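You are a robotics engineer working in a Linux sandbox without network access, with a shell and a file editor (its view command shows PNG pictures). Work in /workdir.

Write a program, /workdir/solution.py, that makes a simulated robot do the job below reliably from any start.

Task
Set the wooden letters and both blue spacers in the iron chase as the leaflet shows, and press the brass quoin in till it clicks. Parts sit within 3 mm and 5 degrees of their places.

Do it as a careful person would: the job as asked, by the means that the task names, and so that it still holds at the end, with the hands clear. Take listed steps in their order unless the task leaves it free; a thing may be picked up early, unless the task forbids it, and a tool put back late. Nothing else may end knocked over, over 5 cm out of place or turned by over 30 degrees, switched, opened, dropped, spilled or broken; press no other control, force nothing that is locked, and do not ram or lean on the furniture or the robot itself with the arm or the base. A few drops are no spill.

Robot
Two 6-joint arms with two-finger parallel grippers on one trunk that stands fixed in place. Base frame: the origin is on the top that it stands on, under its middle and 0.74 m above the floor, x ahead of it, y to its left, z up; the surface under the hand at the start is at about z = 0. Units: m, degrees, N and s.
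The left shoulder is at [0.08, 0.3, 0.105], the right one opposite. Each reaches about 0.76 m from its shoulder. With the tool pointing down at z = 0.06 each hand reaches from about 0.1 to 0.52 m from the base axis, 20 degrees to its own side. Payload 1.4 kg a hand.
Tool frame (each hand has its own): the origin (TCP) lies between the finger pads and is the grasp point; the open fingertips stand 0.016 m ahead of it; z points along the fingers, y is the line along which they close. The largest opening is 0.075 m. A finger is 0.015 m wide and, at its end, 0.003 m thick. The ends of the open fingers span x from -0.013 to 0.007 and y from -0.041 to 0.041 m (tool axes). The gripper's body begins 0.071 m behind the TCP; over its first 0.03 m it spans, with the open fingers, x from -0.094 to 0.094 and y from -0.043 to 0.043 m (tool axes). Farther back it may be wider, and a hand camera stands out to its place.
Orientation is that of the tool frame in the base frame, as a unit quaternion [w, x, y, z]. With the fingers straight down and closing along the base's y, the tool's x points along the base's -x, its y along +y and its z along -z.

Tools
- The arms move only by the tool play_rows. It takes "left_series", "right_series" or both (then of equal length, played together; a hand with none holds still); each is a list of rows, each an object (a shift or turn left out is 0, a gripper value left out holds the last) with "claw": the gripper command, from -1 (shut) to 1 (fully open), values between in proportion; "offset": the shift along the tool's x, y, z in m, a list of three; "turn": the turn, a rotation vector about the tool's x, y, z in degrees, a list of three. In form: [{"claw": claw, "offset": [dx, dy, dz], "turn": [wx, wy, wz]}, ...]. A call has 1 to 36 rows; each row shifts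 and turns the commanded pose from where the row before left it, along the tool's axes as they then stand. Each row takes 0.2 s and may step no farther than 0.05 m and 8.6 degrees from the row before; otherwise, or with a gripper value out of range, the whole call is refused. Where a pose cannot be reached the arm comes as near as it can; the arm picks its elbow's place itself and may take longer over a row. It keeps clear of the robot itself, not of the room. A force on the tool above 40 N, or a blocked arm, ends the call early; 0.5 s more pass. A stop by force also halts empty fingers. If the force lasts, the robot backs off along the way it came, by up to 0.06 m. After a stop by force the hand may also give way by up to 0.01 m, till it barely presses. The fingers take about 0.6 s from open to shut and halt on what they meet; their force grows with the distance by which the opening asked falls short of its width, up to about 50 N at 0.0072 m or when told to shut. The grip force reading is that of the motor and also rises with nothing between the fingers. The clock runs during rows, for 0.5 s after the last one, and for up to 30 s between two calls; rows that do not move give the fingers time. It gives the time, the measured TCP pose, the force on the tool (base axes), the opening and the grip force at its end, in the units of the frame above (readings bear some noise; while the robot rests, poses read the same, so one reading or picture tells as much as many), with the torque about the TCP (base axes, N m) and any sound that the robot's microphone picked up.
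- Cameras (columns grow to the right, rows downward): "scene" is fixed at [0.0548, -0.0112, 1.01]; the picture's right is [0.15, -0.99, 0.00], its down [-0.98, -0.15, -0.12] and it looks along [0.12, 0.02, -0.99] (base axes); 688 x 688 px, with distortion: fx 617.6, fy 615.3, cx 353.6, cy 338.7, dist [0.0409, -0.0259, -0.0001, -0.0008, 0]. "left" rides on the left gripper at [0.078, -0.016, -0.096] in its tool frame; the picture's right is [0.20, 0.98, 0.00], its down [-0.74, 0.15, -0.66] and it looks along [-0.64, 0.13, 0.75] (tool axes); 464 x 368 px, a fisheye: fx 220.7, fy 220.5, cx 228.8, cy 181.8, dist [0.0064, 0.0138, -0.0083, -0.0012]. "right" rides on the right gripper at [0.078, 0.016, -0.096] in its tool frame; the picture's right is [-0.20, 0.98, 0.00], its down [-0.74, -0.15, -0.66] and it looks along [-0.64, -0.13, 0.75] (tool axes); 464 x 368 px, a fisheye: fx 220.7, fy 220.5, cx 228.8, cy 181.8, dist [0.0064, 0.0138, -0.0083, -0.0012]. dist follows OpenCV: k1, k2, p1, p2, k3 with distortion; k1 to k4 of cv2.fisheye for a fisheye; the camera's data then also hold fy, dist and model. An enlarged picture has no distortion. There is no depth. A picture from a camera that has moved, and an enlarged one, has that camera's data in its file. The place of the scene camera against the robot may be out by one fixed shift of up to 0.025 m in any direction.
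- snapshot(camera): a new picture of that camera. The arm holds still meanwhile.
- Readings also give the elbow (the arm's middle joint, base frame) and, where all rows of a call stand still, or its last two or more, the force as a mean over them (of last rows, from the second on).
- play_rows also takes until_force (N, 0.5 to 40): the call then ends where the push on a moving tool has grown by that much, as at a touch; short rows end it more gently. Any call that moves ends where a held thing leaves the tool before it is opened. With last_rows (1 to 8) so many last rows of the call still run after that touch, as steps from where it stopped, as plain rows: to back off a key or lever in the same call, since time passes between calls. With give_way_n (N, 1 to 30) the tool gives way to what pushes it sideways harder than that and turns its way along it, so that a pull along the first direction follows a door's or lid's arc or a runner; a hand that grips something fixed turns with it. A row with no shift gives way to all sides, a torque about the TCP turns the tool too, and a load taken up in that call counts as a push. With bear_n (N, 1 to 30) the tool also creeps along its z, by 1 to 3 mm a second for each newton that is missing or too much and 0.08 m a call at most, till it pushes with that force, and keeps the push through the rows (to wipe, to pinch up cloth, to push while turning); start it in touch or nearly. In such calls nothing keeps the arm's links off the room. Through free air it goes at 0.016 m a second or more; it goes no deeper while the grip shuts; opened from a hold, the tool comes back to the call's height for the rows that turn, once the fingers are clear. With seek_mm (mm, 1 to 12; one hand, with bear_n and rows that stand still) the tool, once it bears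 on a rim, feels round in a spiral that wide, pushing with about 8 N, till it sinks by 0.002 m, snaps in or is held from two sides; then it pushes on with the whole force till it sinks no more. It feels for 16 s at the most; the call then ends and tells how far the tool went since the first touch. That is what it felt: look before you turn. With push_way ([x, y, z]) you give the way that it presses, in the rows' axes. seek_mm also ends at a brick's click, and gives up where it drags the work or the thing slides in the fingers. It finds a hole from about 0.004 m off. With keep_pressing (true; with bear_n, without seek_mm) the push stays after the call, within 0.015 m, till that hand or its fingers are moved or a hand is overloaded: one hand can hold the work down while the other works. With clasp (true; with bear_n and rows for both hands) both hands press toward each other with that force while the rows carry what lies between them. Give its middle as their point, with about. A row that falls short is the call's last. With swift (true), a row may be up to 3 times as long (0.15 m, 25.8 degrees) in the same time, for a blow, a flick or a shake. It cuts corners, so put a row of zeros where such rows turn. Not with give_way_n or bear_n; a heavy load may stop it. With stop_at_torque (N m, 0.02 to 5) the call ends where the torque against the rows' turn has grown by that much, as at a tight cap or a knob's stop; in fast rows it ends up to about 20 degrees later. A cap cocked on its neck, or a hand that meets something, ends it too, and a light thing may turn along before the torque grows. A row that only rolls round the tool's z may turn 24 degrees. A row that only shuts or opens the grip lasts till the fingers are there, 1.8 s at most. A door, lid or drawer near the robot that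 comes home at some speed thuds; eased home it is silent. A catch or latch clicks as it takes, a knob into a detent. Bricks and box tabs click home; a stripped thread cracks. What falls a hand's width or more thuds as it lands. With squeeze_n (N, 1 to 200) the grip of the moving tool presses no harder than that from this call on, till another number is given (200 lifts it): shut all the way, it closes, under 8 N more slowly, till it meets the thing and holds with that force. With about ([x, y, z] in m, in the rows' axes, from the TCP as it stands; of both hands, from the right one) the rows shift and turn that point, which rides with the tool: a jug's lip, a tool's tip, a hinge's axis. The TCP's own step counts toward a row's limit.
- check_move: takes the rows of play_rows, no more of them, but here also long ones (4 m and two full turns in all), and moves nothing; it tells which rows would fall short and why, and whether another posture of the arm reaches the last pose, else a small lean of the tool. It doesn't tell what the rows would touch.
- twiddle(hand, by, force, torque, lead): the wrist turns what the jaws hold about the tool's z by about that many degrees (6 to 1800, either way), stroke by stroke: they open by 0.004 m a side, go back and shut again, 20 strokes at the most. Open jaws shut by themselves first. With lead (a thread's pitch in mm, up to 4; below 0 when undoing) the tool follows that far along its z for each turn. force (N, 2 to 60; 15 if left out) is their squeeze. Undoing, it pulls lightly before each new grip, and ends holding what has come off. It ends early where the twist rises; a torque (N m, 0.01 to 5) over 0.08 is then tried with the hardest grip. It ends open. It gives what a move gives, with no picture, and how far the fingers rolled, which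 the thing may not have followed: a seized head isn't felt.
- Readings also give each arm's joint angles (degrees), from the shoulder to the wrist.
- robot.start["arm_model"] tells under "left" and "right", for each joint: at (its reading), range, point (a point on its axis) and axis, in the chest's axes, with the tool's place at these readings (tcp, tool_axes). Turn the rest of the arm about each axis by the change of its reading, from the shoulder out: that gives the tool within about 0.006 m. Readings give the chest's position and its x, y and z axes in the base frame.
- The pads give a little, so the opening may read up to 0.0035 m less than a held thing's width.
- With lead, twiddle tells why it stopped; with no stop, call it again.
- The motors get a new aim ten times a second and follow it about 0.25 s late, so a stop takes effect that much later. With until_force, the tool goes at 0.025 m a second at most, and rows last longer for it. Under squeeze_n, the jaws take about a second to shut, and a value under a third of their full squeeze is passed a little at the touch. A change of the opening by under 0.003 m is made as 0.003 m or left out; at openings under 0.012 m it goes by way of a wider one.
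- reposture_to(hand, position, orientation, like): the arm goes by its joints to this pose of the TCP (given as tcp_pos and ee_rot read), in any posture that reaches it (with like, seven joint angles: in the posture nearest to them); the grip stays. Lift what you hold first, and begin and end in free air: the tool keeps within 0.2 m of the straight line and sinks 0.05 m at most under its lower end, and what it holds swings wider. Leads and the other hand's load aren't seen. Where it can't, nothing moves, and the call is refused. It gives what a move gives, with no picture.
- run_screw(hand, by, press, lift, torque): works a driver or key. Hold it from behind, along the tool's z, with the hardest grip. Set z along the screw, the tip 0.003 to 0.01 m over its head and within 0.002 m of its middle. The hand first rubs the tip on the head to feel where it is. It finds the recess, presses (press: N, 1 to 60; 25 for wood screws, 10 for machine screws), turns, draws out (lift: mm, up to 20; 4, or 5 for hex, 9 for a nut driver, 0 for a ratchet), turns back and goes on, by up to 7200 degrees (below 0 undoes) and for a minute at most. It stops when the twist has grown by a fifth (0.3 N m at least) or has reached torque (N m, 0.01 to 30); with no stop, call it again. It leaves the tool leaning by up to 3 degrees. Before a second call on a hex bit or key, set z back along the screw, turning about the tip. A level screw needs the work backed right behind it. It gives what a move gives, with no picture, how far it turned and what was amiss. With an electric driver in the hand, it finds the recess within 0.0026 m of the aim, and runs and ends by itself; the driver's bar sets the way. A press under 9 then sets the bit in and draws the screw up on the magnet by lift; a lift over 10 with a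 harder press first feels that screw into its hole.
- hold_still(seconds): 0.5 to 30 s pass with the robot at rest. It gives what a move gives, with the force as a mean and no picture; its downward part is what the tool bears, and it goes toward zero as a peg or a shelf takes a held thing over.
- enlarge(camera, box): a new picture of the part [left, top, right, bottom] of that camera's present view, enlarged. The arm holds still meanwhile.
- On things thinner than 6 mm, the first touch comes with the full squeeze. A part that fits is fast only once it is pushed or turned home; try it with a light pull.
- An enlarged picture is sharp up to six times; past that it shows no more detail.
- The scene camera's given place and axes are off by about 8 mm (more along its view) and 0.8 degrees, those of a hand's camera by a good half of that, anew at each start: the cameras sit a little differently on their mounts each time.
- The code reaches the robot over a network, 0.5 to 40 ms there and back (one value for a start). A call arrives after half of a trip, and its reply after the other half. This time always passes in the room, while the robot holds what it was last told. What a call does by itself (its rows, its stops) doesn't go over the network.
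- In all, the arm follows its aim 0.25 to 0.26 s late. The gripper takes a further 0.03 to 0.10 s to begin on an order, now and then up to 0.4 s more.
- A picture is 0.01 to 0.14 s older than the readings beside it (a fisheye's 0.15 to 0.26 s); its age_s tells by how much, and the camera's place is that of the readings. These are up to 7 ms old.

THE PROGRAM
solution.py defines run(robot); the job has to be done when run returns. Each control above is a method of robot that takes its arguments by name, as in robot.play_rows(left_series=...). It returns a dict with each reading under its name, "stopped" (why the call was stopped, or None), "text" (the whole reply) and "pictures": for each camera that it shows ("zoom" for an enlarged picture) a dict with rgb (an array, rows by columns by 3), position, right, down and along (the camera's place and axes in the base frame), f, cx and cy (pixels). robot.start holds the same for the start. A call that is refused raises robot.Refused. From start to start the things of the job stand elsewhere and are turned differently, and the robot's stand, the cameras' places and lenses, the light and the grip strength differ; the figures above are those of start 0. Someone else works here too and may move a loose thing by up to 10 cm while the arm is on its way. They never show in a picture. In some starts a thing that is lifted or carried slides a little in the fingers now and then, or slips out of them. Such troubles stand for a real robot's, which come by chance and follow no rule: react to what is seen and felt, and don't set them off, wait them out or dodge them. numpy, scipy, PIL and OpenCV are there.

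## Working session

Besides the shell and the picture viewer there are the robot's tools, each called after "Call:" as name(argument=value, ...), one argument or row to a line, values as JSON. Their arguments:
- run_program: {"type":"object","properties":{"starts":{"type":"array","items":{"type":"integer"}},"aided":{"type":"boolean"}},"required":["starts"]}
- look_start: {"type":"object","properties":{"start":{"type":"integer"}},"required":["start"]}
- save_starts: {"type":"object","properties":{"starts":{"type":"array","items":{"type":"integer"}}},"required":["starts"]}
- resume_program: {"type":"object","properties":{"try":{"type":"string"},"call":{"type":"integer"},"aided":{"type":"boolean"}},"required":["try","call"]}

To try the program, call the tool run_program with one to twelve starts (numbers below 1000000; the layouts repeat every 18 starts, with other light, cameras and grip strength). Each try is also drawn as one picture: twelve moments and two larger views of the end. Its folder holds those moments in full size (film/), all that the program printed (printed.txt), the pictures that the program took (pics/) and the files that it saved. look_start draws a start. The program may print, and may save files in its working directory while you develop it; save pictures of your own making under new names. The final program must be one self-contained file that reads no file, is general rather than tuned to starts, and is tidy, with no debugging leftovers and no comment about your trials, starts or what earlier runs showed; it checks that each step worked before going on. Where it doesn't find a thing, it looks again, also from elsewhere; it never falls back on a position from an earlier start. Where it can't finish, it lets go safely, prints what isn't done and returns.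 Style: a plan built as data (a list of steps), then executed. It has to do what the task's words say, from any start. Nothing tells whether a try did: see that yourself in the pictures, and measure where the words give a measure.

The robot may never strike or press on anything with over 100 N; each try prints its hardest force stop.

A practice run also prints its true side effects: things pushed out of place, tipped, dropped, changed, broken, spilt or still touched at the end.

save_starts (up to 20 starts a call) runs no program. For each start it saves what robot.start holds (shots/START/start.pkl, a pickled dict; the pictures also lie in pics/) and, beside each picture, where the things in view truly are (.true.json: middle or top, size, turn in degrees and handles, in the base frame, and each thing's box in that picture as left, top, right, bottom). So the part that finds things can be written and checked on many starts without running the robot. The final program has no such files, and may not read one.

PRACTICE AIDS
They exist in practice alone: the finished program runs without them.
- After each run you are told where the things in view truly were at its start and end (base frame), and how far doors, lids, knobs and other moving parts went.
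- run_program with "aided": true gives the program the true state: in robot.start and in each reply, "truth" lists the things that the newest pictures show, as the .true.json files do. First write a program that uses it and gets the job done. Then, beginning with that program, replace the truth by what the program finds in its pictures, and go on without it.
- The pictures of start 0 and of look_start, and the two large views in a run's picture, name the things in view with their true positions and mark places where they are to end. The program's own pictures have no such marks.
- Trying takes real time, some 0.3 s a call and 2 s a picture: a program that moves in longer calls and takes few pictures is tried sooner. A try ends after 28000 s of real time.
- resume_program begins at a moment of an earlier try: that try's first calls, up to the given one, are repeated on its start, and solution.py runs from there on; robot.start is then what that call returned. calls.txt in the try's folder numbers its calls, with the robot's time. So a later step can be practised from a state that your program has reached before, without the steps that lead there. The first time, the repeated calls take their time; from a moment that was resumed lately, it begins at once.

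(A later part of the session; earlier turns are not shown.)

```bash
cd /workdir && cat src/d_arm.py src/e_bench.py
```

```text
# ------------------------------------------------------------------ the arms

class Trouble(Exception):
    """A step did not go as planned, so the bench has to be looked over again."""


JOINTS = [0, 1, 3, 4, 5, 6]                                         # the third reading is no joint
FRICTION = np.array([0.42, 1.12, 0.92, 0.55, 0.6, 0.62]) * DEG      # a motor trails its aim by this
BACKLASH = np.array([0.23, 0.08, 0.02, 0.06, 0.08, 0.07]) * DEG     # and its link trails it by this
PASSING = np.array([0.15, 0.1, 0.1, 0.25, 0.2, 0.15]) * DEG         # errors that change with posture
SCATTER = np.array([0.1, 0.2, 0.25, 0.2, 0.12, 0.12]) * DEG         # how far off a joint comes to rest
WEIGHTS = np.array([1, 1, 1, 0.04, 0.04, 0.04])                     # weighs turns against shifts
READY = np.array([0, 5, 92, 72, 90, 0]) * DEG
PARKED = READY - [70 * DEG, 0, 0, 0, 0, 0]
WIDEST = 0.075
POST = [column(0, 0, 0.02, 1), column(0, 0, 0.052, 0.075)]          # the scene camera stands on it
STAND = [column(0, 0, 0.035, 1), column(0, 0, 0.066, 0.14), *box((-0.056, -0.12, 0), (0.056, 0.12, 0.04)).solids]


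class Arm:
    """One arm. Its errors against the map are learnt from what its camera sees:
    the base's shift and turn, the tool's shift, and lasting and passing joint offsets."""

    def __init__(self, robot, side):
        start = robot.start
        model = start["arm_model"][side]
        chest = pose(start["chest position"], np.transpose(start["chest axes"]))
        self.robot, self.side = robot, side
        self.zero = np.radians(model["at"])[JOINTS]
        self.range = np.radians(model["range"])[JOINTS].T
        self.points = apply(chest, model["point"])[JOINTS]
        self.axes = np.array(model["axis"])[JOINTS] @ chest[:3, :3].T
        self.axes /= norm(self.axes, axis=1, keepdims=True)
        self.home = chest @ pose(model["tcp"], Rotation.from_matrix(np.transpose(model["tool_axes"])).as_matrix())
        self.stand = [solid_moved(solid, flat(*self.points[0, :2], 0)) for solid in STAND]
        self.forget()
        self.trail = np.array([FRICTION, FRICTION])     # going backwards and forwards
        self.links = self.zero
        self.note(start)
        self.mount = inv(self.read) @ View(start["pictures"][side]).given
        self.calibrated = False
        self.aim = None         # the joints last commanded; None where the robot has set its own aim
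        self.held = None        # the part in the fingers, with its pose in the tool frame

    def forget(self):
        self.errors = np.zeros(21)
        self.cov = spread([12 * MM] * 2, 3 * MM, [0.7 * DEG] * 3, [1.2 * MM] * 3,
                          [0.4 * DEG] * 3, [2.1 * DEG] * 3, PASSING)
        self.trust = 0          # rises with each look that fits the map, and falls with each that does not

    def note(self, reply):
        """Takes in the readings of a reply."""
        w, x, y, z = reply[self.side + "_ee_rot"]
        self.read = pose(reply[self.side + "_tcp_pos"], Rotation.from_quat([x, y, z, w]).as_matrix())
        self.opening = reply[self.side + "_width"]
        self.motors = np.radians(reply[self.side + "_joint angles"])[JOINTS]
        links = np.clip(self.links, self.motors - BACKLASH, self.motors + BACKLASH)
        kept = 0.92 * np.exp(-norm(links - self.links))
        fading = np.r_[np.ones(15), np.full(6, kept)]
        self.links, self.errors = links, self.errors * fading
        self.cov = self.cov * np.outer(fading, fading) + spread(np.zeros(15), PASSING) * (1 - kept ** 2)
        return reply

    def chain(self, q):
        """The tool's pose as the robot reckons it, and its change with each joint."""
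        T, lines = np.eye(4), []
        for point, axis, angle in zip(self.points, self.axes, q - self.zero):
            lines.append((T[:3, :3] @ point + T[:3, 3], T[:3, :3] @ axis))
            R = cv2.Rodrigues(axis * angle)[0]
            T = T @ pose(point - R @ point, R)
        T = T @ self.home
        points, axes = np.transpose(lines, (1, 0, 2))
        return T, np.vstack([np.cross(axes, T[:3, 3] - points).T, axes.T])

    def tool_at(self, q, errors=None):
        e = self.errors if errors is None else errors
        return nudge(e[:6]) @ self.chain(q + e[9:15] + e[15:])[0] @ pose(e[6:9])

    @property
    def tool(self):
        return self.tool_at(self.links)

    @property
    def camera(self):
        return self.tool @ self.mount

    @property
    def parked(self):
        return np.abs(self.links - PARKED).max() < 5 * DEG

    @property
    def limits(self):
        """Both the aim and the true angle of a joint have to stay in its range."""
        (low, high), offsets = self.range, self.errors[9:15]
        return (low + np.maximum(FRICTION + 0.6 * DEG, 1.8 * DEG - offsets),
                high - np.maximum(FRICTION + 0.6 * DEG, 1.8 * DEG + offsets))

    @property
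    def outline(self):
        """Points on the hand and on what it holds, in the tool frame."""
        return np.vstack([gripper_points(self.opening)] + ([self.held.corners] if self.held else []))

    def solve(self, goal):
        """Joints that put the tool at the goal; at a joint's limit the tool leans instead.
        Also tells whether the goal is met."""
        e, (low, high) = self.errors, self.limits
        goal = inv(nudge(e[:6])) @ goal @ pose(-e[6:9])
        q, offsets = READY.copy(), e[9:15] + e[15:]
        reach = goal[:3, 3] - self.points[0]
        q[0] = np.sign(self.axes[0, 2]) * np.arctan2(reach[1], reach[0])
        T, J = self.chain(q)
        q[5] = gap(T, goal)[3:] @ J[3:, 5]
        for _ in range(25):
            q = np.clip(q, low, high)
            T, J = self.chain(q + offsets)
            miss, free = gap(T, goal) * WEIGHTS, np.ones(6, bool)
            for _ in range(2):
                A = J * WEIGHTS[:, None] * free
                step = np.linalg.solve(A.T @ A + 1e-6 * np.eye(6), A.T @ miss)
                free &= np.where(step > 0, q < high, q > low)
            if np.abs(step).max() < 1e-4:
                break
            q = q + step * min(1, 0.5 / np.abs(step).max())
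        return np.clip(q, low, high), norm(miss) < 0.2 * MM

    def take_aim(self):
        """Lifts the hand into free air and sets the robot's aim to where it stands, so that it is known again.
        The robot refuses that where the arm is close to its body, so there the arm backs away first."""
        for _ in range(5):
            if self.read[2, 3] < 0.07:
                with suppress(Trouble):
                    self.play([{"offset": (self.read[2, :3] * 0.01).tolist()}] * 4 + [{}] * 2)
            T, self.aim = self.chain(self.motors)[0], self.motors
            x, y, z, w = Rotation.from_matrix(T[:3, :3]).as_quat().tolist()
            with suppress(self.robot.Refused):
                return self.note(self.robot.reposture_to(
                    hand=self.side, position=T[:3, 3].tolist(), orientation=[w, x, y, z],
                    like=np.degrees(np.insert(self.aim, 2, 0)).tolist()))
            with suppress(Trouble):
                self.glide(self.links + 0.15 * (READY - self.links), touching=True)
            self.aim = None
        raise Trouble(f"the {self.side} arm is stuck")

    def play(self, rows):
        """Plays rows. The aim is unknown afterwards unless they all ran as given."""
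        aim, self.aim = self.aim, None
        for first in range(0, len(rows), 36):
            reply = self.note(self.robot.play_rows(**{self.side + "_series": rows[first:first + 36]}))
            if reply["stopped"] or "out of reach" in reply["text"]:
                raise Trouble(f"the {self.side} arm stopped: {reply['stopped'] or 'out of reach'}")
        self.aim = aim
        return reply

    def follow(self, aims):
        """Plays one row for each of these aims of the joints, and waits for the arm."""
        path = [self.chain(q)[0] for q in [self.aim, *aims]]
        steps = [inv(a) @ b for a, b in zip(path, path[1:])]
        self.aim = aims[-1]
        return self.play([{"offset": T[:3, 3].tolist(), "turn": np.degrees(rotvec(T)).tolist()} for T in steps]
                         + [{}] * 3)

    def push(self, shift):
        """Moves the aim on, to press harder on what the hand touches."""
        way = np.linalg.solve(self.chain(self.aim)[1], np.r_[shift, 0, 0, 0])
        return self.follow([self.aim + way / 2, self.aim + way])

    def glide(self, q, pace=0.04, touching=False):
        """Moves straight in joint space. Friction and backlash are taken up first, and joints
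        that stay are eased. In free air, each move shows anew how far the motors trail."""
        if self.aim is None:
            self.take_aim()
        way, before = q - self.links, self.motors
        sign = np.sign(way).astype(int)
        which = (sign > 0).astype(int), np.arange(6)
        load = np.r_[1, max(norm(self.chain(q)[0][:2, 3] - self.points[0, :2]) / 0.28, 0.8), 1, 1, 1, 1]
        first = np.where(sign, self.links + sign * (self.trail[which] * load + BACKLASH), before)
        easing = np.linspace(self.aim, first, 2 + int(np.abs(first - self.aim).sum() / (8 * DEG)))[1:]
        tenths = [self.chain(first + way * t)[0] for t in np.linspace(0, 1, 11)]
        steps = np.array([gap(a, b) for a, b in zip(tenths, tenths[1:])])
        count = 10 * max(norm(steps[:, :3], axis=1).max() / pace, norm(steps[:, 3:], axis=1).max() / (8 * DEG))
        speed = np.ones(1) if count < 0.4 else np.r_[1 / 3, 2 / 3, np.ones(max(int(count) - 1, 0)), 2 / 3, 1 / 3]
        reply = self.follow([*easing, *first + np.outer(np.cumsum(speed) / speed.sum(), way)])
        if not touching:
            seen = np.clip(sign * (self.aim - self.motors) / load, 0.2 * FRICTION, 2 * FRICTION) - self.trail[which]
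            slid = sign * (self.motors - before) > 0.15 * DEG
            self.trail[which] += np.where(slid, 0.5 * seen, np.maximum(seen, 0))
        return reply

    def go(self, goal, pace=0.04, touching=False):
        """A joint that starts to move scatters, so one with little to do rests if others can make up for it."""
        way = self.solve(goal)[0] - self.links
        J = self.chain(self.links + way)[1] * WEIGHTS[:, None]
        options = []
        for moving in product((False, True), repeat=6):
            if (moving | (np.abs(way) < 1.5 * DEG)).all():
                rest = J @ (way * np.logical_not(moving))
                more = np.linalg.lstsq(J * moving, rest)[0]
                options.append((norm(np.r_[rest - J @ more, norm(J, axis=0) * SCATTER * moving]), (way + more) * moving))
        way = min(options, key=lambda option: option[0])[1]
        return self.glide(self.links + way, pace, touching)

    def open(self, width):
        self.play([{"claw": float(np.clip(2 * width / WIDEST - 1, -1, 1))}, {}])

    def calibrate(self):
        """Finds how the camera sits on the hand from the outline of the fingers."""
        view = View(self.robot.enlarge(camera=self.side, box=[132, 90, 332, 290])["pictures"]["zoom"])
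        given, fingers = self.mount, Shape(gripper_shape(self.opening).edges, HOUSING.solids)

        def sights_at(x):
            seen = Shot(view, given @ nudge(x)).shows(fingers)
            return [Sight(view, fingers.edges[seen], lambda x: inv(given @ nudge(x)))]

        result = fit(sights_at, spread([5 * MM] * 3, [0.6 * DEG] * 3))
        if result.match > 0.7:
            self.mount, self.calibrated = given @ nudge(result.x), True

    def shot(self, view, camera):
        """A picture from the hand, in which the fingers and what they hold hide things."""
        own = gripper_shape(self.opening) + (self.held.shape if self.held else NOTHING)
        return Shot(view, camera, [solid_moved(solid, camera @ inv(self.mount), 1.5 * MM) for solid in own.solids])

    def look(self, things):
        """Takes a picture, and learns from the known things in it where the hand truly is."""
        view, camera = View(self.robot.snapshot(camera=self.side)["pictures"][self.side]), self.camera
        near = sum((t.shape for t in things if norm(t.pose[:3, 3] - camera[:3, 3]) < 0.4), NOTHING)
        moves = [inv(camera) @ self.tool_at(self.links, self.errors + d) @ self.mount for d in np.eye(21) * 1e-4]
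        H = np.transpose([np.r_[T[:3, 3], rotvec(T)] for T in moves]) / 1e-4
        prior = H @ self.cov @ H.T

        def sights_at(x):
            seen = self.shot(view, camera @ nudge(x)).shows(near)
            return [Sight(view, near.edges[seen], lambda x: inv(camera @ nudge(x)))]

        result = fit(sights_at, prior)
        if result.match > 0.4:
            gain = self.cov @ H.T @ np.linalg.inv(prior)
            self.errors = self.errors + gain @ result.x
            self.cov = self.cov - gain @ (prior - result.cov) @ gain.T
        self.trust = min(self.trust + 1, 4) if result.match > 0.5 else max(self.trust - 1, 0)
        return self.shot(view, self.camera)


# ------------------------------------------------------------------ the map of the bench

CELL = 2 * MM
GRID = np.mgrid[-0.02:0.68:CELL, -0.54:0.54:CELL].transpose(1, 2, 0)
CLUTTER_HEIGHT = 0.038
ON_TABLE = np.array([2 * MM, 2 * MM, 0, 0, 0, 4 * DEG])                 # the doubt about a part's pose
FALLEN = np.array([3 * MM, 3 * MM, 7 * MM, 12 * DEG, 12 * DEG, 5 * DEG])


def disc(diameter):
    cells = int(diameter / CELL) | 1
    return cv2.getStructuringElement(cv2.MORPH_ELLIPSE, (cells, cells))


def grown(mask, by):
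    return cv2.dilate(mask.astype(np.uint8), disc(2 * by)) > 0


def distance_to(mask):
    return cv2.distanceTransform(np.uint8(~mask), cv2.DIST_L2, 5) * CELL


def look_up(chart, points):
    cells = np.clip(np.round((points[:, :2] - GRID[0, 0]) / CELL), 0, np.subtract(chart.shape, 1))
    return chart[tuple(cells.astype(int).T)]


class TopView:
    """A picture drawn anew as seen from straight above, with what is not bare table in it."""

    def __init__(self, shot):
        self.shot, view = shot, shot.view
        points = apply(inv(shot.camera), np.c_[GRID.reshape(-1, 2), np.full(GRID[..., 0].size, BODY / 2)])
        uv = view.project(points).reshape(GRID.shape)
        self.seen = view.covers(points).reshape(GRID.shape[:2])
        middle = self.seen & (np.abs(GRID - (0.25, 0)) < (0.2, 0.25)).all(2)
        cues, light = sample(view.cues, uv), sample(view.rgb, uv).max(2) + np.float32(1)
        self.cues, self.bright = cues - np.median(cues[middle], 0), light / np.median(light[middle])
        warmth = self.seen * self.cues[..., WARM]
        self.warm, self.blue = (warmth > 0.14) | self.seen & (self.cues[..., RED] > 0.12), warmth < -0.6
        self.lines = self.seen * cv2.morphologyEx(self.bright, cv2.MORPH_BLACKHAT, disc(10 * MM))
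        self.cluttered = (self.lines > 0.15) | self.warm | (warmth < -0.11) | self.seen & (self.bright < 0.62)

    def outline(self, corners):
        """The cells that a convex thing covers."""
        eye, mask = self.shot.camera[:3, 3], np.zeros(self.seen.shape, np.uint8)
        points = eye + (corners - eye) * (BODY / 2 - eye[2]) / (corners - eye)[:, 2:]
        cells = np.round((points[:, :2] - GRID[0, 0]) / CELL)[:, ::-1].astype(np.int32)
        return cv2.fillConvexPoly(mask, cv2.convexHull(cells), 1) > 0

    def covered(self, parts, margin):
        return grown(sum((self.outline(part.corners) for part in parts), np.zeros(self.seen.shape)) > 0, margin)

    def patches(self, skipped):
        """Patches in the colours of the parts, nearest first, each with the kinds it may be."""
        found = []
        for mask, kinds in (self.blue, ["spacer"]), (self.warm, ["quoin", *GLYPHS]):
            mask = cv2.morphologyEx(np.uint8(mask & ~skipped), cv2.MORPH_CLOSE, disc(10 * MM))
            count, labels = cv2.connectedComponents(cv2.morphologyEx(mask, cv2.MORPH_OPEN, disc(6 * MM)))
            found += [(GRID[labels == i], kinds) for i in range(1, count)]
        found = [(cells, kinds) for cells, kinds in found if 140e-6 < len(cells) * CELL ** 2 < 5000e-6]
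        return sorted(found, key=lambda patch: patch[0][:, 0].mean())

    def chases(self):
        """Patches that are long and dark with light table round them, fitted as the chase, best first."""
        dark = np.float32(np.clip(2.5 * (0.95 - self.bright), 0, 1) * self.seen)
        offsets = np.mgrid[-0.15:0.151:CELL, -0.15:0.151:CELL].transpose(1, 2, 0)
        yaws, scores, found = np.arange(-180, 0, 5) * DEG, [], []
        for yaw in yaws:
            beyond = (np.abs(offsets @ flat(0, 0, yaw)[:2, :2]) - CHASE_HALF).max(2)
            inside, ring = beyond < 0, (beyond > 2 * MM) & (beyond < 20 * MM)
            scores.append(cv2.filter2D(dark, -1, inside / inside.sum() - ring / ring.sum()).ravel())
        score, yaw, cells = np.max(scores, 0), yaws[np.argmax(scores, 0)], GRID.reshape(-1, 2)
        for _ in range(8):
            best = score.argmax()
            guess = Part("chase", flat(*cells[best], yaw[best]))
            found.append(fit_part(guess, [6 * MM, 6 * MM, 0, 0, 0, 3 * DEG], self.shot))
            score[norm(cells - cells[best], axis=1) < 0.08] = -1
        return sorted(found, key=lambda chase: -chase.match)


def identify(shot, cells, ways):
    """Fits parts that lie in these ways to a patch of table."""
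    radius = np.clip(np.ptp(cells, axis=0).max() / 2 - 16 * MM, 4.5 * MM, 30 * MM)
    return [fit_part(sweep(shot, way.set_on(*cells.mean(0)), radius), ON_TABLE, shot) for way in ways]


def rating(part):
    return part.match + part.paint + 0.1 * part.pose[2, 2]


def ink(part, shots):
    """Above 0 where a letter is redder than its block; this shows even where it is too dim for its edges to."""
    shape, excess = part.shape, []
    for shot in shots:
        edges = shape.edges[shot.shows(shape)]
        if part.kind in GLYPHS and 10 < edges.painted.sum() < len(edges) - 5:
            red = sample(shot.view.cues, shot.pixels(edges.at - 2 * MM * edges.out))[:, RED]
            excess.append(red[edges.painted].mean() - np.median(red[~edges.painted]))
    return np.clip(3 * np.array(excess) - 0.18, -0.4, 0.4).mean() if excess else 0


class Bench:
    """What stands where. The map's frame is the base frame as the scene camera sees it."""

    def __init__(self, robot):
        self.robot = robot
        self.lift = 0.0         # how much higher the scene camera is than it says
        self.chase = None
        self.row = []           # the parts that have been set in the chase
        self.loose = []
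        self.odd = []           # guesses at patches that need a closer look, each with its picture
        self.doubted = []       # places where a hand did not see the part that it came for
        self.foreign = np.ones(GRID.shape[:2], bool)    # cells of other things in the parts' colours
        self.top = self.to_clutter = self.to_leaflet = None

    @property
    def surveyed(self):
        return self.to_leaflet is not None

    @property
    def parts(self):
        return self.row + self.loose

    @property
    def things(self):
        return [self.chase, *self.parts]

    def lacks(self, kind):
        return sum(part.kind == kind for part in self.parts) < ROW.count(kind)

    # the chase

    def along(self, T):
        """Where along the chase a pose lies."""
        return (inv(self.chase.pose) @ T)[0, 3]

    def row_end(self):
        return self.along(self.row[-1].pose) + WIDTHS[self.row[-1].kind] / 2 if self.row else -WELL_HALF[0]

    def seats(self, kind, x):
        """The poses that a part may have in the chase at x."""
        return [self.chase.pose @ flat(x, 0, turn, FLOOR) for turn in ([0] if kind in ONE_WAY else [0, np.pi])]

    def on_chase(self, part):
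        return (np.abs(apply(inv(self.chase.pose), part.corners)[:, :2]) < CHASE_HALF).all(1).any()

    # pictures from above

    def overview(self):
        view = View(self.robot.snapshot(camera="scene")["pictures"]["scene"])
        self.top = TopView(Shot(view, raised(view.given, self.lift)))

    def zoom(self, points):
        """An enlarged scene picture round the points."""
        uv, size = self.top.shot.pixels(points), self.top.shot.view.size
        half = int(max(np.ptp(uv, axis=0).max() / 2 + 8, size.min() / 12 + 1))
        u, v = np.clip((uv.min(0) + uv.max(0)) / 2, half, size - half).astype(int).tolist()
        reply = self.robot.enlarge(camera="scene", box=[u - half, v - half, u + half, v + half])
        view = View(reply["pictures"]["zoom"])
        return Shot(view, raised(view.given, self.lift))

    def find_chase(self):
        """Its known size also tells how high the scene camera is. Its front rail bears a label."""
        self.overview()
        for guess in self.top.chases()[:3]:
            shot = self.zoom(apply(guess.pose, np.c_[rectangle(0.15, 0.04), np.zeros(4)]))
            chase = fit_part(guess, [4 * MM, 4 * MM, 15 * MM, 0, 0, 2 * DEG], shot)
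            if chase.match > 0.55:
                break
        else:
            raise Trouble("the chase was not found")
        label = np.mgrid[-0.015:0.015:0.5 * MM, 0.022:0.027:0.5 * MM, RIM:1].reshape(3, -1).T
        back, front = (sample(shot.view.cues, shot.pixels(apply(chase.pose, label * (1, side, 1))))[:, LIGHT].std()
                       for side in (1, -1))
        self.lift -= chase.pose[2, 3]
        self.chase = Part("chase", flat(*chase.pose[:2, 3], yaw_of(chase.pose) + np.pi * (back > 2 * front)))
        self.top = None

    def survey(self):
        """Looks the table over. Parts round which nothing has changed are taken to be where they were."""
        before = self.top
        self.overview()
        top = self.top
        if before:
            changed = np.abs(cv2.GaussianBlur(top.cues - before.cues, (0, 0), 1)[..., RED:]).max(2) > 0.08
            self.loose = [part for part in self.loose if not (changed & top.outline(part.corners)).any()]
        self.check_row()
        self.scan(top, self.zoom)
        if not self.odd:
            self.take_in(top, self.zoom, ~self.foreign)
        if not self.surveyed:
            self.foreign = grown((top.warm | top.blue) & ~top.covered(self.parts, 10 * MM), 4 * MM)
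        self.map_clutter()

    def check_row(self):
        """Measures the row anew. It ends before the first part that is not in its place."""
        if self.row:
            shot = self.zoom(np.vstack([part.corners for part in self.row]))
            seen = [fit_part(part, ON_TABLE, shot.behind(t for t in (self.chase, *self.row) if t is not part))
                    for part in self.row]
            self.row = []
            self.loose += [part for part in seen if part.match > 0.4 and part.paint >= 0]
        self.extend_row()

    def extend_row(self):
        """Parts that stand in the chase, next after the row and the right way round, belong to it."""
        for part in sorted(self.loose, key=lambda part: self.along(part.pose)):
            x = self.along(part.pose)
            if [part.kind] == ROW[len(self.row):][:1] and x - WIDTHS[part.kind] / 2 < self.row_end() + 10 * MM:
                for seat in self.seats(part.kind, x):
                    if (np.abs(gap(seat, part.pose)) < [2 * MM, 2 * MM, 3 * MM, *[5 * DEG] * 3]).all():
                        self.loose.remove(part)
                        self.row.append(replace(part, pose=seat))

    # parts that are lacking

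    def patches(self, top, skipped):
        """The patches that may be lacking parts."""
        for cells, kinds in top.patches(skipped | top.covered(self.parts, 2 * MM)):
            if kinds := list(filter(self.lacks, kinds)):
                yield cells, kinds, np.c_[cells.mean(0) + rectangle(0.035, 0.035), np.zeros(4)]

    def take_in(self, top, closer, skipped, fallen=False):
        """Takes in the parts that stand on the open table. closer(points) gives a picture round the points.
        A spacer has no paint to show that it stands, so where parts may have fallen it is tried lying too."""
        found = []
        for cells, kinds, around in self.patches(top, skipped):
            ways = rests("spacer")[:3] if fallen and "spacer" in kinds else [rests(kind)[0] for kind in kinds]
            found += [part for part in identify(closer(around), cells, ways)
                      if part.paint >= 0 and not self.on_chase(part)
                      and all(norm(part.centre - place) > 10 * MM for place in self.doubted)]
            self.enter(found, 0.85)
        self.enter(found, 0.5)

    def enter(self, found, least):
        """Takes in the parts that match at least so well, best first, where no other one is."""
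        for part in sorted(found, key=rating, reverse=True):
            apart = all(norm(part.centre - other.centre) > 12 * MM for other in self.parts)
            if part.match > least and apart and self.lacks(part.kind):
                self.loose.append(part)

    def scan(self, top, closer):
        """Takes in what has newly turned up in a picture, and notes as odd what one picture can't settle."""
        skipped = self.foreign | (self.surveyed and self.to_leaflet == 0)
        self.take_in(top, closer, skipped, fallen=True)
        self.odd = []
        for cells, kinds, around in self.patches(top, skipped):
            shot = closer(around).behind(self.things)
            self.odd.append((shot, identify(shot, cells, [way for kind in kinds for way in rests(kind)[:3]])))

    def examine(self, guesses, shots):
        """Fits guesses, each every way round, to pictures from several sides, and takes in the best."""
        found = []
        for guess, flip, roll in product(guesses, YAWS[::6], YAWS[::3]):
            if guess.kind != "spacer" or flip == roll == 0:
                part = guess.turned((flip, 0, 0)).turned((0, roll, 0))
                found.append(fit_part(part.set_on(*guess.centre[:2], FLOOR * self.on_chase(guess)), FALLEN, *shots))
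        found = [part for part in found if part.corners[:, 2].min() > -4 * MM] or found
        self.enter([max(found, key=lambda part: rating(part) + ink(part, shots))], 0.3)
        self.extend_row()

    # what is in the way

    def map_clutter(self):
        """Notes how far each cell is from things that are no part of the job, and from the leaflets."""
        top = self.top
        rest = ~top.covered(self.parts, 10 * MM) & ~grown(top.outline(self.chase.shape.edges.at), 12 * MM)
        self.to_clutter = distance_to(top.cluttered & rest)
        if not self.surveyed:
            ink = (top.lines > 0.08) & rest & (np.abs(GRID[..., 0] - self.chase.pose[0, 3] - 0.26) < 0.12)
            _, labels, boxes, _ = cv2.connectedComponentsWithStats(np.uint8(grown(ink, 6 * MM)))
            leaflets = np.zeros(rest.shape, np.uint8)
            for label in 1 + np.flatnonzero(boxes[1:, 2:4].max(1) * CELL > 0.11):
                cv2.fillConvexPoly(leaflets, cv2.convexHull(cv2.findNonZero(np.uint8(ink & (labels == label)))), 1)
            self.to_leaflet = distance_to(np.cumsum(leaflets, 0) > 0)

    def leeway(self, points):
        """How far the points stay from clutter, and from the leaflets, which lean back by 30 degrees."""
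        clutter = np.maximum(look_up(self.to_clutter, points) - 2 * MM, points[:, 2] - CLUTTER_HEIGHT)
        leaflet = look_up(self.to_leaflet, points - np.outer(points[:, 2], (0.58, 0, 0)))
        return clutter.min(), leaflet.min()
```

```bash
cd /workdir && cat src/f_plan.py
```

```text
# ------------------------------------------------------------------ choosing grips

DOWN = pose(turn=np.diag([-1.0, 1.0, -1.0]))
DEPTH = 8.5 * MM                                    # how far the fingers reach down a part's sides
PAD = np.array([-3 * MM, 0, TIP - DEPTH])           # this point of the fingers meets the middle of a part's top
TIP_CORNERS = np.array([[x, 0, TIP] for x in FINGER_CUTS[0, :2]])
WRIST = np.array([-0.044, 0, -0.165])               # in the tool frame
ROLL_COST = 16                                      # of each quarter turn that a part is from upright
LEANING, ROLLING = (0, 12, -12, 24, -24), (38, -52) # degrees; the gripper's housing limits the lean to its side


def distance(points, solids):
    return min(((points @ solid[:, :3].T - solid[:, 3]).max(1).min() for solid in solids), default=1.0)


def short_of(value, wanted):
    """A cost that is 0 where there is as much as wanted, and 1 where there is nothing."""
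    return max(1 - value / wanted, 0) ** 2


def rolls_left(rest):
    return round(1 - rest.pose[2, 2])


@dataclass
class Grip:
    tool: np.ndarray        # the tool's pose in the part's frame
    axis: int               # of the part, along which the fingers close
    width: float
    opening: float
    cost: float

    def suits(self, rest):
        """Whether the hand stays over the table while the part lies so."""
        tool = rest.pose @ self.tool
        return tool[2, 2] < -0.6 and apply(tool, gripper_points(self.opening))[:, 2].min() > 1.5 * MM


def grips(rest, leans):
    """Grips from above on a part that lies so, plainest first.
    Those that lean far aim the very tips at its middle, and may go deeper too."""
    found, middle = [], rest.corners.mean(0)
    top = rest.centre[2] + np.abs(rest.pose[2, :3]) @ rest.size / 2
    axes = np.flatnonzero(np.abs(rest.pose[2, :3]) < 0.5)
    point, depths = (TIP_CORNERS.mean(0), (0, -3, 4)) if leans == ROLLING else (PAD, (0, -3))
    for axis, sign, lean, shift, deeper, spare in product(axes, (1, -1), leans, (0, 4, -4), depths, (6, 3)):
        across = sign * rest.pose[:3, axis]
        tool = flat(*middle[:2], np.arctan2(-across[0], across[1])) @ pose((shift * MM, 0, 0)) @ DOWN
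        tool = tool @ pose(turn=(0, lean * DEG, 0)) @ pose(-point)
        tool = raised(tool, top - DEPTH - deeper * MM - apply(tool, TIP_CORNERS)[:, 2].min())
        width = np.ptp(rest.corners @ across)
        cost = (lean / 16) ** 2 + 0.2 * abs(shift) + 0.6 * max(-deeper, 0) + 0.2 * (6 - spare)
        found.append(Grip(inv(rest.pose) @ tool, axis, width, width + 2 * spare * MM, cost))
    return sorted(found, key=lambda grip: grip.cost)


def seating_grips(kind):
    """In the chase the fingers close across the rails; in the quoin's tight place they must not stand out."""
    return [grip for grip in grips(rests(kind)[0], LEANING) if grip.axis == 1][:4 if kind == "quoin" else None]


def ways_on(rest):
    """How a part may lie after its next move, with the grips for that: rolled towards upright, or as it does."""
    rolling = [grip for grip in grips(rest, ROLLING) if grip.suits(rest)] if rolls_left(rest) else []
    ways = [(after, [grip for grip in rolling if grip.suits(after)])
            for after in rests(rest.kind) if rolls_left(after) == rolls_left(rest) - 1]
    return [way for way in ways if way[1]] + [(rest, grips(rest, LEANING))]


@dataclass
class Move:
    """One arm takes a part with a grip and sets it down at the goal."""
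    cost: float
    arm: Arm = None
    part: Part = None
    grip: Grip = None
    goal: np.ndarray = None
    into_chase: bool = False


class Planner:
    def __init__(self, bench, arms):
        self.bench, self.arms = bench, arms
        self.failed = []        # (arm, tool pose) of what came to nothing

    # where a hand can be

    def clear_of_robot(self, arm, tool, points):
        """How far the hand's points stay from the arms' stands and the post, and the arm from the post."""
        to_robot, shoulder = inv(nudge(arm.errors[:6])), arm.points[0, :2]
        reach = apply(to_robot @ tool, WRIST)[:2] - shoulder
        nearest = shoulder + reach * np.clip(-shoulder @ reach / (reach @ reach), 0, 1)
        return distance(apply(to_robot, points), POST + self.arms[0].stand + self.arms[1].stand), norm(nearest) - 0.05

    def room(self, points, part=None):
        """How far the points stay from the table, the chase and all parts but this one."""
        low = points[points[:, 2] < 0.06]
        near = [t for t in self.bench.parts if t is not part and (norm(low - t.centre, axis=1) < 0.035).any()]
        solids = [solid_moved(solid, t.pose) for t in (self.bench.chase, *near) for solid in SHAPES[t.kind].solids]
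        return min(distance(points, solids), points[:, 2].min())

    def strain(self, arm, tool, opening, part=None):
        """What it costs to have the hand there, for the part: infinite where it can't be, small with room."""
        points = apply(tool, gripper_points(opening))
        room = self.room(points, part)
        (clutter, leaflet), (own, past_post) = self.bench.leeway(points), self.clear_of_robot(arm, tool, points)
        if min(room, leaflet, own, past_post) < 0.3 * MM:
            return np.inf
        q, reached = arm.solve(tool)
        if not reached:
            return np.inf
        reach, body = norm(tool[:2, 3] - arm.points[0, :2]), self.room(apply(tool, BODY_POINTS), part)
        tried = sum(a is arm and norm(gap(T, tool) * WEIGHTS) < 0.018 for a, T in self.failed)
        return (4 * short_of(room, 4 * MM) + 6 * short_of(body, 12 * MM)
                + 3 * short_of(clutter, 10 * MM) + 25 * short_of(clutter, 2 * MM)
                + 8 * short_of(leaflet, 0.025) + 30 * short_of(own, 0.03) + 8 * short_of(past_post, 0.05)
                + 4 * tried ** 2 + 3 * short_of(np.abs(q - arm.limits).min(), 6 * DEG)
                + 8 * short_of(reach - 0.12, 0.1) + 10 * short_of(q[2], 65 * DEG))

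    def best_pose(self, tools, opening, part=None):
        """The arm and the one of these tool poses that cost least, near poses first; None if all are barred."""
        costs = [(self.strain(arm, tool, opening, part) + 4 * norm(tool[:2, 3] - arm.points[0, :2]), arm, tool)
                 for arm, tool in product(self.arms, tools)]
        cost, arm, tool = min(costs, key=lambda option: option[0])
        return (arm, tool) if cost < np.inf else None

    def route(self, arm, q):
        """Joints to pass on the way to q. The arm folds in at either end as far as it must to stay clear."""
        outline = arm.outline

        def room(q):
            tool = arm.tool_at(q)
            points = apply(tool, outline)
            own, past_post = self.clear_of_robot(arm, tool, points)
            return np.array([self.bench.leeway(points)[1], own, past_post, points[:, 2].min() - 0.015])

        wanted, options = np.minimum(0.9 * np.minimum(room(arm.links), room(q)), 0.03), []
        for folds in product((0, 0.5, 1), repeat=2):
            stops = [end + fold * (READY - end) * [0, 1, 1, 1, 1, 0]
                     for end, fold in zip((arm.links, q), folds) if fold]
            path = [arm.links, *stops, q]
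            least = np.min([room(q) for a, b in zip(path, path[1:]) for q in np.linspace(a, b, 14)], 0)
            options.append((np.maximum(wanted - least, 0) @ (3, 1, 1, 1) + 1e-4 * sum(folds), stops))
            if not options[-1][0]:
                break
        return min(options, key=lambda option: option[0])[1]

    # where a part can go

    def spots(self, part, count=14):
        """Free places on the table, as (cost, x, y): roomy, near the part and well apart."""
        bench, top = self.bench, self.bench.top
        taken = top.covered([other for other in bench.loose if other is not part], 0) | ~top.seen
        taken |= top.outline(bench.chase.shape.edges.at)
        room = np.min([bench.to_clutter, bench.to_leaflet - 0.02, distance_to(taken)], 0)
        reach = np.max([norm(GRID - arm.points[0, :2], axis=2) for arm in self.arms], 0)
        cost = (3 * np.maximum(1 - room / 0.06, 0) + 2 * norm(GRID - part.centre[:2], axis=2)
                + 10 * np.maximum(reach - 0.42, 0))
        cost[(room < 0.03) | (GRID[..., 0] < 0.08) | (GRID[..., 0] > 0.42)] = np.inf
        spots = []
        while len(spots) < count and np.isfinite(cost.min()):
            xy = GRID.reshape(-1, 2)[cost.argmin()]
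            spots.append((cost.min(), *xy))
            cost[norm(GRID - xy, axis=2) < 0.04] = np.inf
        return spots

    def stopovers(self, part, rest, seats):
        """Poses on the table, as (cost, pose), from which the part, lying so, can go on:
        to one of the seats if it stands upright, and else a roll further."""
        ways = []
        for arm, grip in product(self.arms, ways_on(rest)[0][1][:4] if rolls_left(rest) else seating_grips(part.kind)[:2]):
            costs = [self.strain(arm, seat @ grip.tool, grip.opening, part) for seat in seats if rest.upright]
            ways.append((min(costs, default=0), arm, grip))
        found = []
        for (extra, x, y), yaw in product(self.spots(part), YAWS):
            T = flat(x, y, yaw) @ rest.pose
            cost = min((cost + self.strain(arm, T @ grip.tool, grip.opening, part)
                        for cost, arm, grip in ways if cost < np.inf), default=np.inf)
            if cost < np.inf:
                found.append((extra + 2 * cost + ROLL_COST * rolls_left(rest), T))
        return sorted(found, key=lambda goal: goal[0])

    def refuge(self, arm):
        """The tool pose in which an arm can best put down what it holds: as it hangs, or else straight down."""
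        part, options = Part(arm.held.kind, arm.tool @ arm.held.pose), []
        turns = (0, pose(turn=arm.tool[:3, :3])), (5, DOWN)
        for (extra, x, y), yaw, (cost, turn) in product(self.spots(part), YAWS, turns):
            tool = flat(x, y, yaw) @ turn
            tool = raised(tool, MM - apply(tool, arm.outline)[:, 2].min())
            cost += extra + apply(tool, arm.held.corners)[:, 2].min() / MM
            options.append((cost + self.strain(arm, tool, arm.opening + 12 * MM), tool))
        cost, tool = min(options, key=lambda option: option[0], default=(np.inf, None))
        if cost == np.inf:
            raise Trouble(f"there is no room to put the {part.kind} down")
        return tool

    # what to do next

    def best_move(self, part, grips, goals, best):
        """The cheapest move to one of the goals, given as (cost, pose) cheapest first, if it beats the best."""
        for grip, arm in product(grips, self.arms):
            if not goals or grip.cost + goals[0][0] >= best.cost:
                break
            cost = grip.cost + self.strain(arm, part.pose @ grip.tool, grip.opening, part)
            for extra, goal in goals:
                if cost + extra >= best.cost:
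                    break
                total = cost + extra + self.strain(arm, goal @ grip.tool, grip.opening, part)
                if total < best.cost:
                    best = Move(total, arm, part, grip, goal)
        return best

    def to_table(self, parts, seats, best):
        """The cheapest move of one of the parts to a stopover, if it beats the best."""
        for part in parts:
            rest = max(rests(part.kind), key=lambda rest: rest.pose[2, :3] @ part.pose[2, :3])
            for after, options in ways_on(rest):
                if ROLL_COST * rolls_left(after) < best.cost:
                    best = self.best_move(part, options, self.stopovers(part, after, seats), best)
        return best

    def next_move(self):
        """What lies on the chase goes first. The next part of the row goes straight in if an arm can do
        that well, and else to a stopover. If it can't be gripped, a neighbour makes room."""
        bench, kind = self.bench, ROW[len(self.bench.row)]
        x = bench.row_end() + WIDTHS[kind] / 2 + 5 * MM
        seats = [raised(seat, 3 * MM) for seat in bench.seats(kind, x)]
        parts = list(filter(bench.on_chase, bench.loose))
        if [part.kind for part in parts] not in ([], [kind]):
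            seats = []
        parts = parts or [part for part in bench.loose if part.kind == kind]
        direct = Move(np.inf)
        for part in parts:
            direct = self.best_move(part, seating_grips(kind), [(0, seat) for seat in seats if part.upright], direct)
        best = self.to_table(parts, seats, Move(direct.cost - 2))
        if direct.arm and not best.arm:
            return replace(direct, goal=raised(direct.goal, -3 * MM), into_chase=True)
        if not best.arm:
            near = [other for other, part in product(bench.loose, parts) if 0 < norm(other.centre - part.centre) < 0.06]
            best = self.to_table(near, [], best)
        if not best.arm:
            raise Trouble(f"no grip was found on the {parts[0].kind}")
        return best
```

```bash
cd /workdir && cat src/g_job.py
```

```text
# ------------------------------------------------------------------ the job

CRUISE = 0.073          # on the way, the TCP is this high at least
CLEAR = 0.045           # and so is every bit of the hand and its load
SLOW = 0.012            # metres a row, near things
HOVER = RIM - FLOOR + 3 * MM
HARDEST_PRESS = 34      # newtons
ASIDE = READY + [20 * DEG, 0, 0, 0, 0, 0]
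HIDING_PLACES = [(x, side * y) for x, y in [(0.22, 0.42), (0.38, 0.4), (0.4, 0.15), (0.15, 0.12)] for side in (-1, 1)]


def squared(part):
    """A part in the tool frame, as the shut fingers centre it and turn it flat to their pads."""
    axis = max(part.pose[:3, :3].T, key=lambda axis: abs(axis[1]))
    turn = Rotation.align_vectors([(0, np.sign(axis[1]), 0)], [axis])[0].as_rotvec()
    middle = part.corners.mean(0)
    return Part(part.kind, pose(middle * (1, 0, 1), turn) @ pose(-middle) @ part.pose)


def backed_off(tool, by):
    """The pose lifted along the planes of the finger pads."""
    return pose((UP - tool[:3, 1] * tool[2, 1]) * by) @ tool


def aloft(arm, tool):
    """The pose raised so that it passes over everything on the table."""
    return raised(tool, max(CRUISE - tool[2, 3], CLEAR - apply(tool, arm.outline)[:, 2].min(), 0))


class Compositor:
    def __init__(self, robot):
        self.robot = robot
        self.arms = [Arm(robot, side) for side in ("left", "right")]
        self.bench = Bench(robot)
        self.planner = Planner(self.bench, self.arms)
        self.locked = False

    # getting about

    def rise(self, arm):
        if arm.aim is None:
            arm.take_aim()
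        above = aloft(arm, arm.tool)
        if above[2, 3] > arm.tool[2, 3] + 5 * MM:
            arm.go(above, 0.02)

    def head_for(self, arm, q):
        """Goes up, and on to where the way to the joints q is straight and free."""
        self.rise(arm)
        if arm.parked:
            arm.glide(ASIDE)
        for stop in self.planner.route(arm, q) if self.bench.surveyed else []:
            arm.glide(stop)

    def travel(self, arm, goal):
        """Goes to above the goal, once the other arm is out of the way."""
        self.park(self.arms[arm is self.arms[0]])
        above = aloft(arm, goal)
        self.head_for(arm, arm.solve(above)[0])
        arm.go(above)

    def park(self, arm):
        if not arm.parked:
            folded = np.r_[min(arm.links[0], ASIDE[0]), READY[1:]]
            self.head_for(arm, folded)
            arm.glide(folded)
            arm.glide(PARKED)

    def settle(self, arm, goal, measure, slack):
        """Brings the hand to a goal that is measured anew after each move. The slack is along the tool's axes."""
        for _ in range(4):
            arm.go(goal(), SLOW)
            measure()
            miss = np.max(np.abs(gap(np.eye(4), inv(goal()) @ arm.tool)) / slack)
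            if miss < 1:
                break
        if miss > 2.5:
            raise Trouble(f"the {arm.side} hand did not get to its place")

    # looking

    def see(self, arm, part):
        """Measures the hand and a part that stands on the bench against each other."""
        things = self.bench.things
        seen = fit_part(part, ON_TABLE, arm.look(things).behind(t for t in things if t is not part))
        if seen.match < 0.3:
            self.bench.loose.remove(part)
            self.bench.doubted.append(part.centre)
            raise Trouble(f"the {part.kind} is not where it was")
        part.pose = seen.pose

    def see_held(self, arm):
        """Measures where the hand is, and whether the part has slid in its fingers. Gives the part's pose.
        Distance from the camera is seen poorly, so only a slide that shows in the picture is believed,
        and a turn only where the part's top faces the hand."""
        view, held = arm.look(self.bench.things).view, arm.held
        if arm.opening < 5 * MM:
            raise Trouble(f"the {held.kind} has slipped out of the fingers")
        fingers = [solid_moved(solid, np.eye(4), 0.5 * MM) for solid in gripper_shape(arm.opening).solids]
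        shot = Shot(view, arm.mount, fingers).behind(Part(t.kind, inv(arm.tool) @ t.pose) for t in self.bench.things)
        seen = fit_part(held, [0, 0, 4 * MM, 0, 0, 0], shot)
        if seen.match < 0.5 or norm(seen.centre - held.centre) > 5 * MM:
            sigmas = np.array([MM, 0, 1.5 * MM, 0, 2 * DEG * (held.pose[2, 2] < -0.85), 0])
            free = [fit_part(held, sigmas * k, shot) for k in (2, 6)]
            seen = max(seen, *free, key=lambda part: part.match)
        if seen.match < 0.35:
            raise Trouble(f"the {held.kind} has shifted in the fingers")
        if norm(shot.pixels(seen.corners) - shot.pixels(held.corners), axis=1).mean() > 2.8:
            arm.held = seen
        return arm.tool @ arm.held.pose

    def look_at(self, place, yaw):
        """A picture of a place from a hand that stands a little off it; none if no hand can get there."""
        way = self.planner.best_pose([flat(*place[:2], yaw, 0.085) @ pose((-0.04, 0, 0)) @ DOWN], WIDEST)
        if not way:
            return []
        arm, tool = way
        arm.open(WIDEST)
        self.travel(arm, tool)
        return [arm.look(self.bench.things)]

    def search(self):
        """Looks for lacking parts where the scene camera can't see, and at odd patches from all sides."""
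        bench = self.bench
        for place in HIDING_PLACES:
            if not bench.odd and any(map(bench.lacks, ROW)):
                for shot in self.look_at(place, np.sign(place[1]) * 45 * DEG):
                    bench.scan(TopView(shot), lambda _: shot)
        for shot, guesses in bench.odd:
            best = max(guesses, key=rating)
            if bench.lacks(best.kind):
                x, y, _ = min(best.pose[:3, :3].T, key=lambda axis: abs(axis[2]))
                shots = [shot.behind(bench.things) for yaw in np.arctan2(y, x) + YAWS[::3]
                         for shot in self.look_at(best.centre, yaw)]
                bench.examine(guesses, [shot, *shots])

    # handling parts

    def take(self, move):
        arm, part, grip = move.arm, move.part, move.grip
        arm.open(grip.opening)
        self.travel(arm, part.pose @ grip.tool)
        self.see(arm, part)
        spare = (grip.opening - grip.width) / 2
        for height, slack in (16 * MM, [3 * MM, spare / 2, 5 * MM]), (0, [2 * MM, spare / 2, 1.7 * MM]):
            self.settle(arm, lambda: backed_off(part.pose @ grip.tool, height), partial(self.see, arm, part),
                        np.r_[slack, [3 * DEG] * 3])
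        arm.open(0)
        self.bench.loose.remove(part)
        if not -4.5 * MM < arm.opening - grip.width < 2 * MM:
            arm.open(grip.opening)
            self.bench.doubted.append(part.centre)
            raise Trouble(f"the fingers did not close on the {part.kind}")
        arm.held = squared(Part(part.kind, inv(arm.tool) @ part.pose))
        self.rise(arm)
        self.see_held(arm)

    def tool_for(self, arm, goal):
        """The tool pose that has the held part at the goal."""
        tool = goal @ inv(arm.held.pose)
        if self.planner.room(apply(tool, gripper_points(arm.opening))) < -3 * MM:
            raise Trouble(f"the {arm.held.kind} has slid too far in the fingers")
        return tool

    def carry(self, arm, goal, slack):
        """Brings the held part to a pose in free air."""
        self.settle(arm, partial(self.tool_for, arm, goal), partial(self.see_held, arm), slack)

    def lower(self, arm, goal):
        """Brings the held part towards a pose where it may touch things. Gives the pose it has come to."""
        arm.go(self.tool_for(arm, goal), SLOW / 2, touching=True)
        return self.see_held(arm)

    def shove(self, arm, goal):
        """Pushes the held part along the chase, and the row before it, till it stands at the goal."""
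        way = -self.bench.chase.pose[:3, 0]
        at = self.lower(arm, pose(way * 1.5 * MM) @ goal)
        for _ in range(4):
            if self.bench.along(at) < self.bench.along(goal) + 0.7 * MM:
                break
            arm.push(way * 2.5 * MM)
            at = self.see_held(arm)

    def release(self, arm, opening):
        arm.go(arm.tool, touching=True)
        arm.held = None
        arm.open(opening)
        self.rise(arm)

    def put_down(self, arm, goal, opening):
        self.travel(arm, goal @ inv(arm.held.pose))
        self.see_held(arm)
        self.carry(arm, raised(goal, 6 * MM), np.r_[[6 * MM] * 3, [4 * DEG] * 3])
        if self.lower(arm, raised(goal, -MM))[2, 3] > goal[2, 3] + 6 * MM:
            raise Trouble(f"the {arm.held.kind} did not get down to the table")
        self.release(arm, opening)

    def set_in(self, arm, seat, opening):
        """Lowers the held part into the chase and packs it against the row. A part that
        has no room to spare packs the row first, and goes down along its neighbour."""
        bench, kind = self.bench, arm.held.kind
        axis, across = bench.chase.pose[:3, :2].T
        packed = pose(axis * (PLACES[len(bench.row)] - bench.along(seat))) @ seat
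        tight = bench.along(seat) + WIDTHS[kind] / 2 > WELL_HALF[0] - 3 * MM
        self.travel(arm, seat @ inv(arm.held.pose))
        self.see_held(arm)
        self.carry(arm, raised(seat, HOVER + 14 * MM), np.r_[2.5 * MM, 3 * MM, 5 * MM, [4 * DEG] * 3])
        for offset in np.array([0, 0, 1.2, -1.2, 2.4, -2.4]) * MM:
            aside = pose(across * offset)
            self.carry(arm, aside @ raised(seat, HOVER), np.r_[2.5 * MM, 0.8 * MM, 2 * MM, [1.5 * DEG] * 3])
            if tight:
                self.shove(arm, aside @ raised(packed, HOVER))
            if self.lower(arm, aside @ (pose(-axis * MM) @ packed if tight else seat))[2, 3] < RIM - 3 * MM:
                break
        else:
            raise Trouble(f"the {kind} did not go into the chase")
        if not tight:
            self.shove(arm, raised(packed, 0.7 * MM))
        x = bench.along(arm.tool @ arm.held.pose)
        self.release(arm, opening)
        bench.row.append(Part(kind, pose(axis * (x - bench.along(seat))) @ seat))

    def let_go(self, arm):
        """Puts what the hand still holds down on the table, by feel."""
        arm.open(0)
        if arm.opening > 5 * MM:
            tool = self.planner.refuge(arm)
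            self.planner.failed.append((arm, tool))
            self.travel(arm, tool)
            arm.go(tool, SLOW, touching=True)
            self.release(arm, arm.opening + 12 * MM)
        arm.held = None

    # the steps of the plan

    def calibrate(self):
        """Each camera is fitted to its fingers, against another background if need be."""
        for arm in self.arms:
            for swing in 0, -20, -40, -70:
                if not arm.calibrated:
                    if swing:
                        arm.glide(READY + [swing * DEG, 0, 0, 0, 0, 0])
                    arm.calibrate()

    def find_hand(self, arm):
        """Learns where the hand truly is, from three looks at the chase and the parts."""
        side, (x, y) = np.sign(arm.points[0, 1]), self.bench.chase.pose[:2, 3]
        arm.forget()
        for dx, dy, yaw in (-0.02, 0.05, -70), (-0.07, 0.02, 0), (0.04, 0.1, -110):
            self.travel(arm, flat(x + dx, np.clip(side * y + dy, 0, 0.2) * side, side * yaw * DEG, 0.1) @ DOWN)
            arm.look(self.bench.things)

    def fill(self):
        """Brings the next part of the row one move nearer to its place."""
        bench, kind = self.bench, ROW[len(self.bench.row)]
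        if bench.odd or all(part.kind != kind for part in bench.loose):
            known = len(bench.parts)
            self.search()
            if len(bench.parts) > known:
                return
        if all(part.kind != kind for part in bench.loose):
            raise Trouble(f"the {kind} was not found")
        move = self.planner.next_move()
        tool = move.part.pose @ move.grip.tool
        try:
            self.take(move)
            tool = move.goal @ move.grip.tool
            (self.set_in if move.into_chase else self.put_down)(move.arm, move.goal, move.grip.opening)
        except Trouble:
            self.planner.failed.append((move.arm, tool))
            raise

    def lock(self):
        """Presses on the quoin with the shut fingertips, ever harder, till it clicks."""
        quoin, tip = self.bench.row[-1], pose(-TIP_CORNERS.mean(0))
        over = apply(quoin.pose, (0, 0, BODY + 8 * MM))
        way = self.planner.best_pose([pose(over, (0, 0, yaw)) @ DOWN @ tip for yaw in YAWS], 0, quoin)
        if not way:
            raise Trouble("no hand can reach the quoin")
        arm, tool = way
        self.planner.failed.append(way)
        arm.open(0)
        self.travel(arm, tool)
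        arm.look(self.bench.things)
        for height in 6 * MM, -3 * MM:
            self.settle(arm, lambda: raised(tool, height), partial(arm.look, self.bench.things),
                        np.r_[1.2 * MM, 1.2 * MM, 2 * MM, [2 * DEG] * 3])
        reply = arm.go(raised(tool, -10 * MM), SLOW / 2, touching=True)
        for _ in range(20):
            self.locked = any(sound in reply.get("heard", "") for sound in ("snap", "click"))
            if self.locked or norm(reply[arm.side + "_contact_force"]) > HARDEST_PRESS:
                break
            reply = arm.push(-3 * MM * UP)
        arm.go(tool, SLOW, touching=True)
        if not self.locked:
            raise Trouble("the quoin did not click")

    def stand_back(self):
        """Sets down what is still held, takes the hands away and looks the bench over."""
        for arm in self.arms:
            if arm.held:
                self.let_go(arm)
        for arm in self.arms:
            self.park(arm)
        if self.bench.chase:
            self.bench.survey()

    def give_up(self):
        """Lowers what is still held straight down till it touches, and leaves it there."""
        for arm in self.arms:
            if arm.held:
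                rows = [{"offset": (arm.read[2, :3] * -0.005).tolist()}] * 30
                arm.note(self.robot.play_rows(**{arm.side + "_series": rows}, until_force=12))
                arm.open(arm.opening + 12 * MM)
                arm.take_aim()


@dataclass
class Step:
    name: str
    act: callable
    done: callable
    tries: int


def make_plan(job):
    bench = job.bench
    return [Step("fit the hand cameras", job.calibrate, lambda: all(arm.calibrated for arm in job.arms), 2),
            Step("find the chase", bench.find_chase, lambda: bench.chase, 3),
            *(Step(f"find the {arm.side} hand", partial(job.find_hand, arm), lambda arm=arm: arm.trust >= 2, 6)
              for arm in job.arms),
            *(Step(f"set the {kind} in place {place}", job.fill, lambda place=place: len(bench.row) >= place, 16)
              for place, kind in enumerate(ROW, 1)),
            Step("press the quoin in", job.lock, lambda: job.locked, 3)]


def run(robot):
    """Always works on the first step that is not done, and looks the bench over after each."""
    def attempt(name, act):
        try:
            act()
        except (Trouble, robot.Refused) as trouble:
            print(f"{name}: {trouble}")
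            for arm in job.arms:        # a stop of one arm moves the robot's aim for both
                arm.aim = None
            return False
        return True

    job = Compositor(robot)
    plan = make_plan(job)
    while (to_do := [step for step in plan if not step.done()]) and to_do[0].tries and not job.locked:
        to_do[0].tries -= 1
        attempt(to_do[0].name, to_do[0].act)
        if not any(attempt("stand back", job.stand_back) for _ in range(3)):
            attempt("let go", job.give_up)
            break
    left = [step.name for step in plan if not step.done()]
    print("Not done: " + ", ".join(left) if left else "Done.")
```

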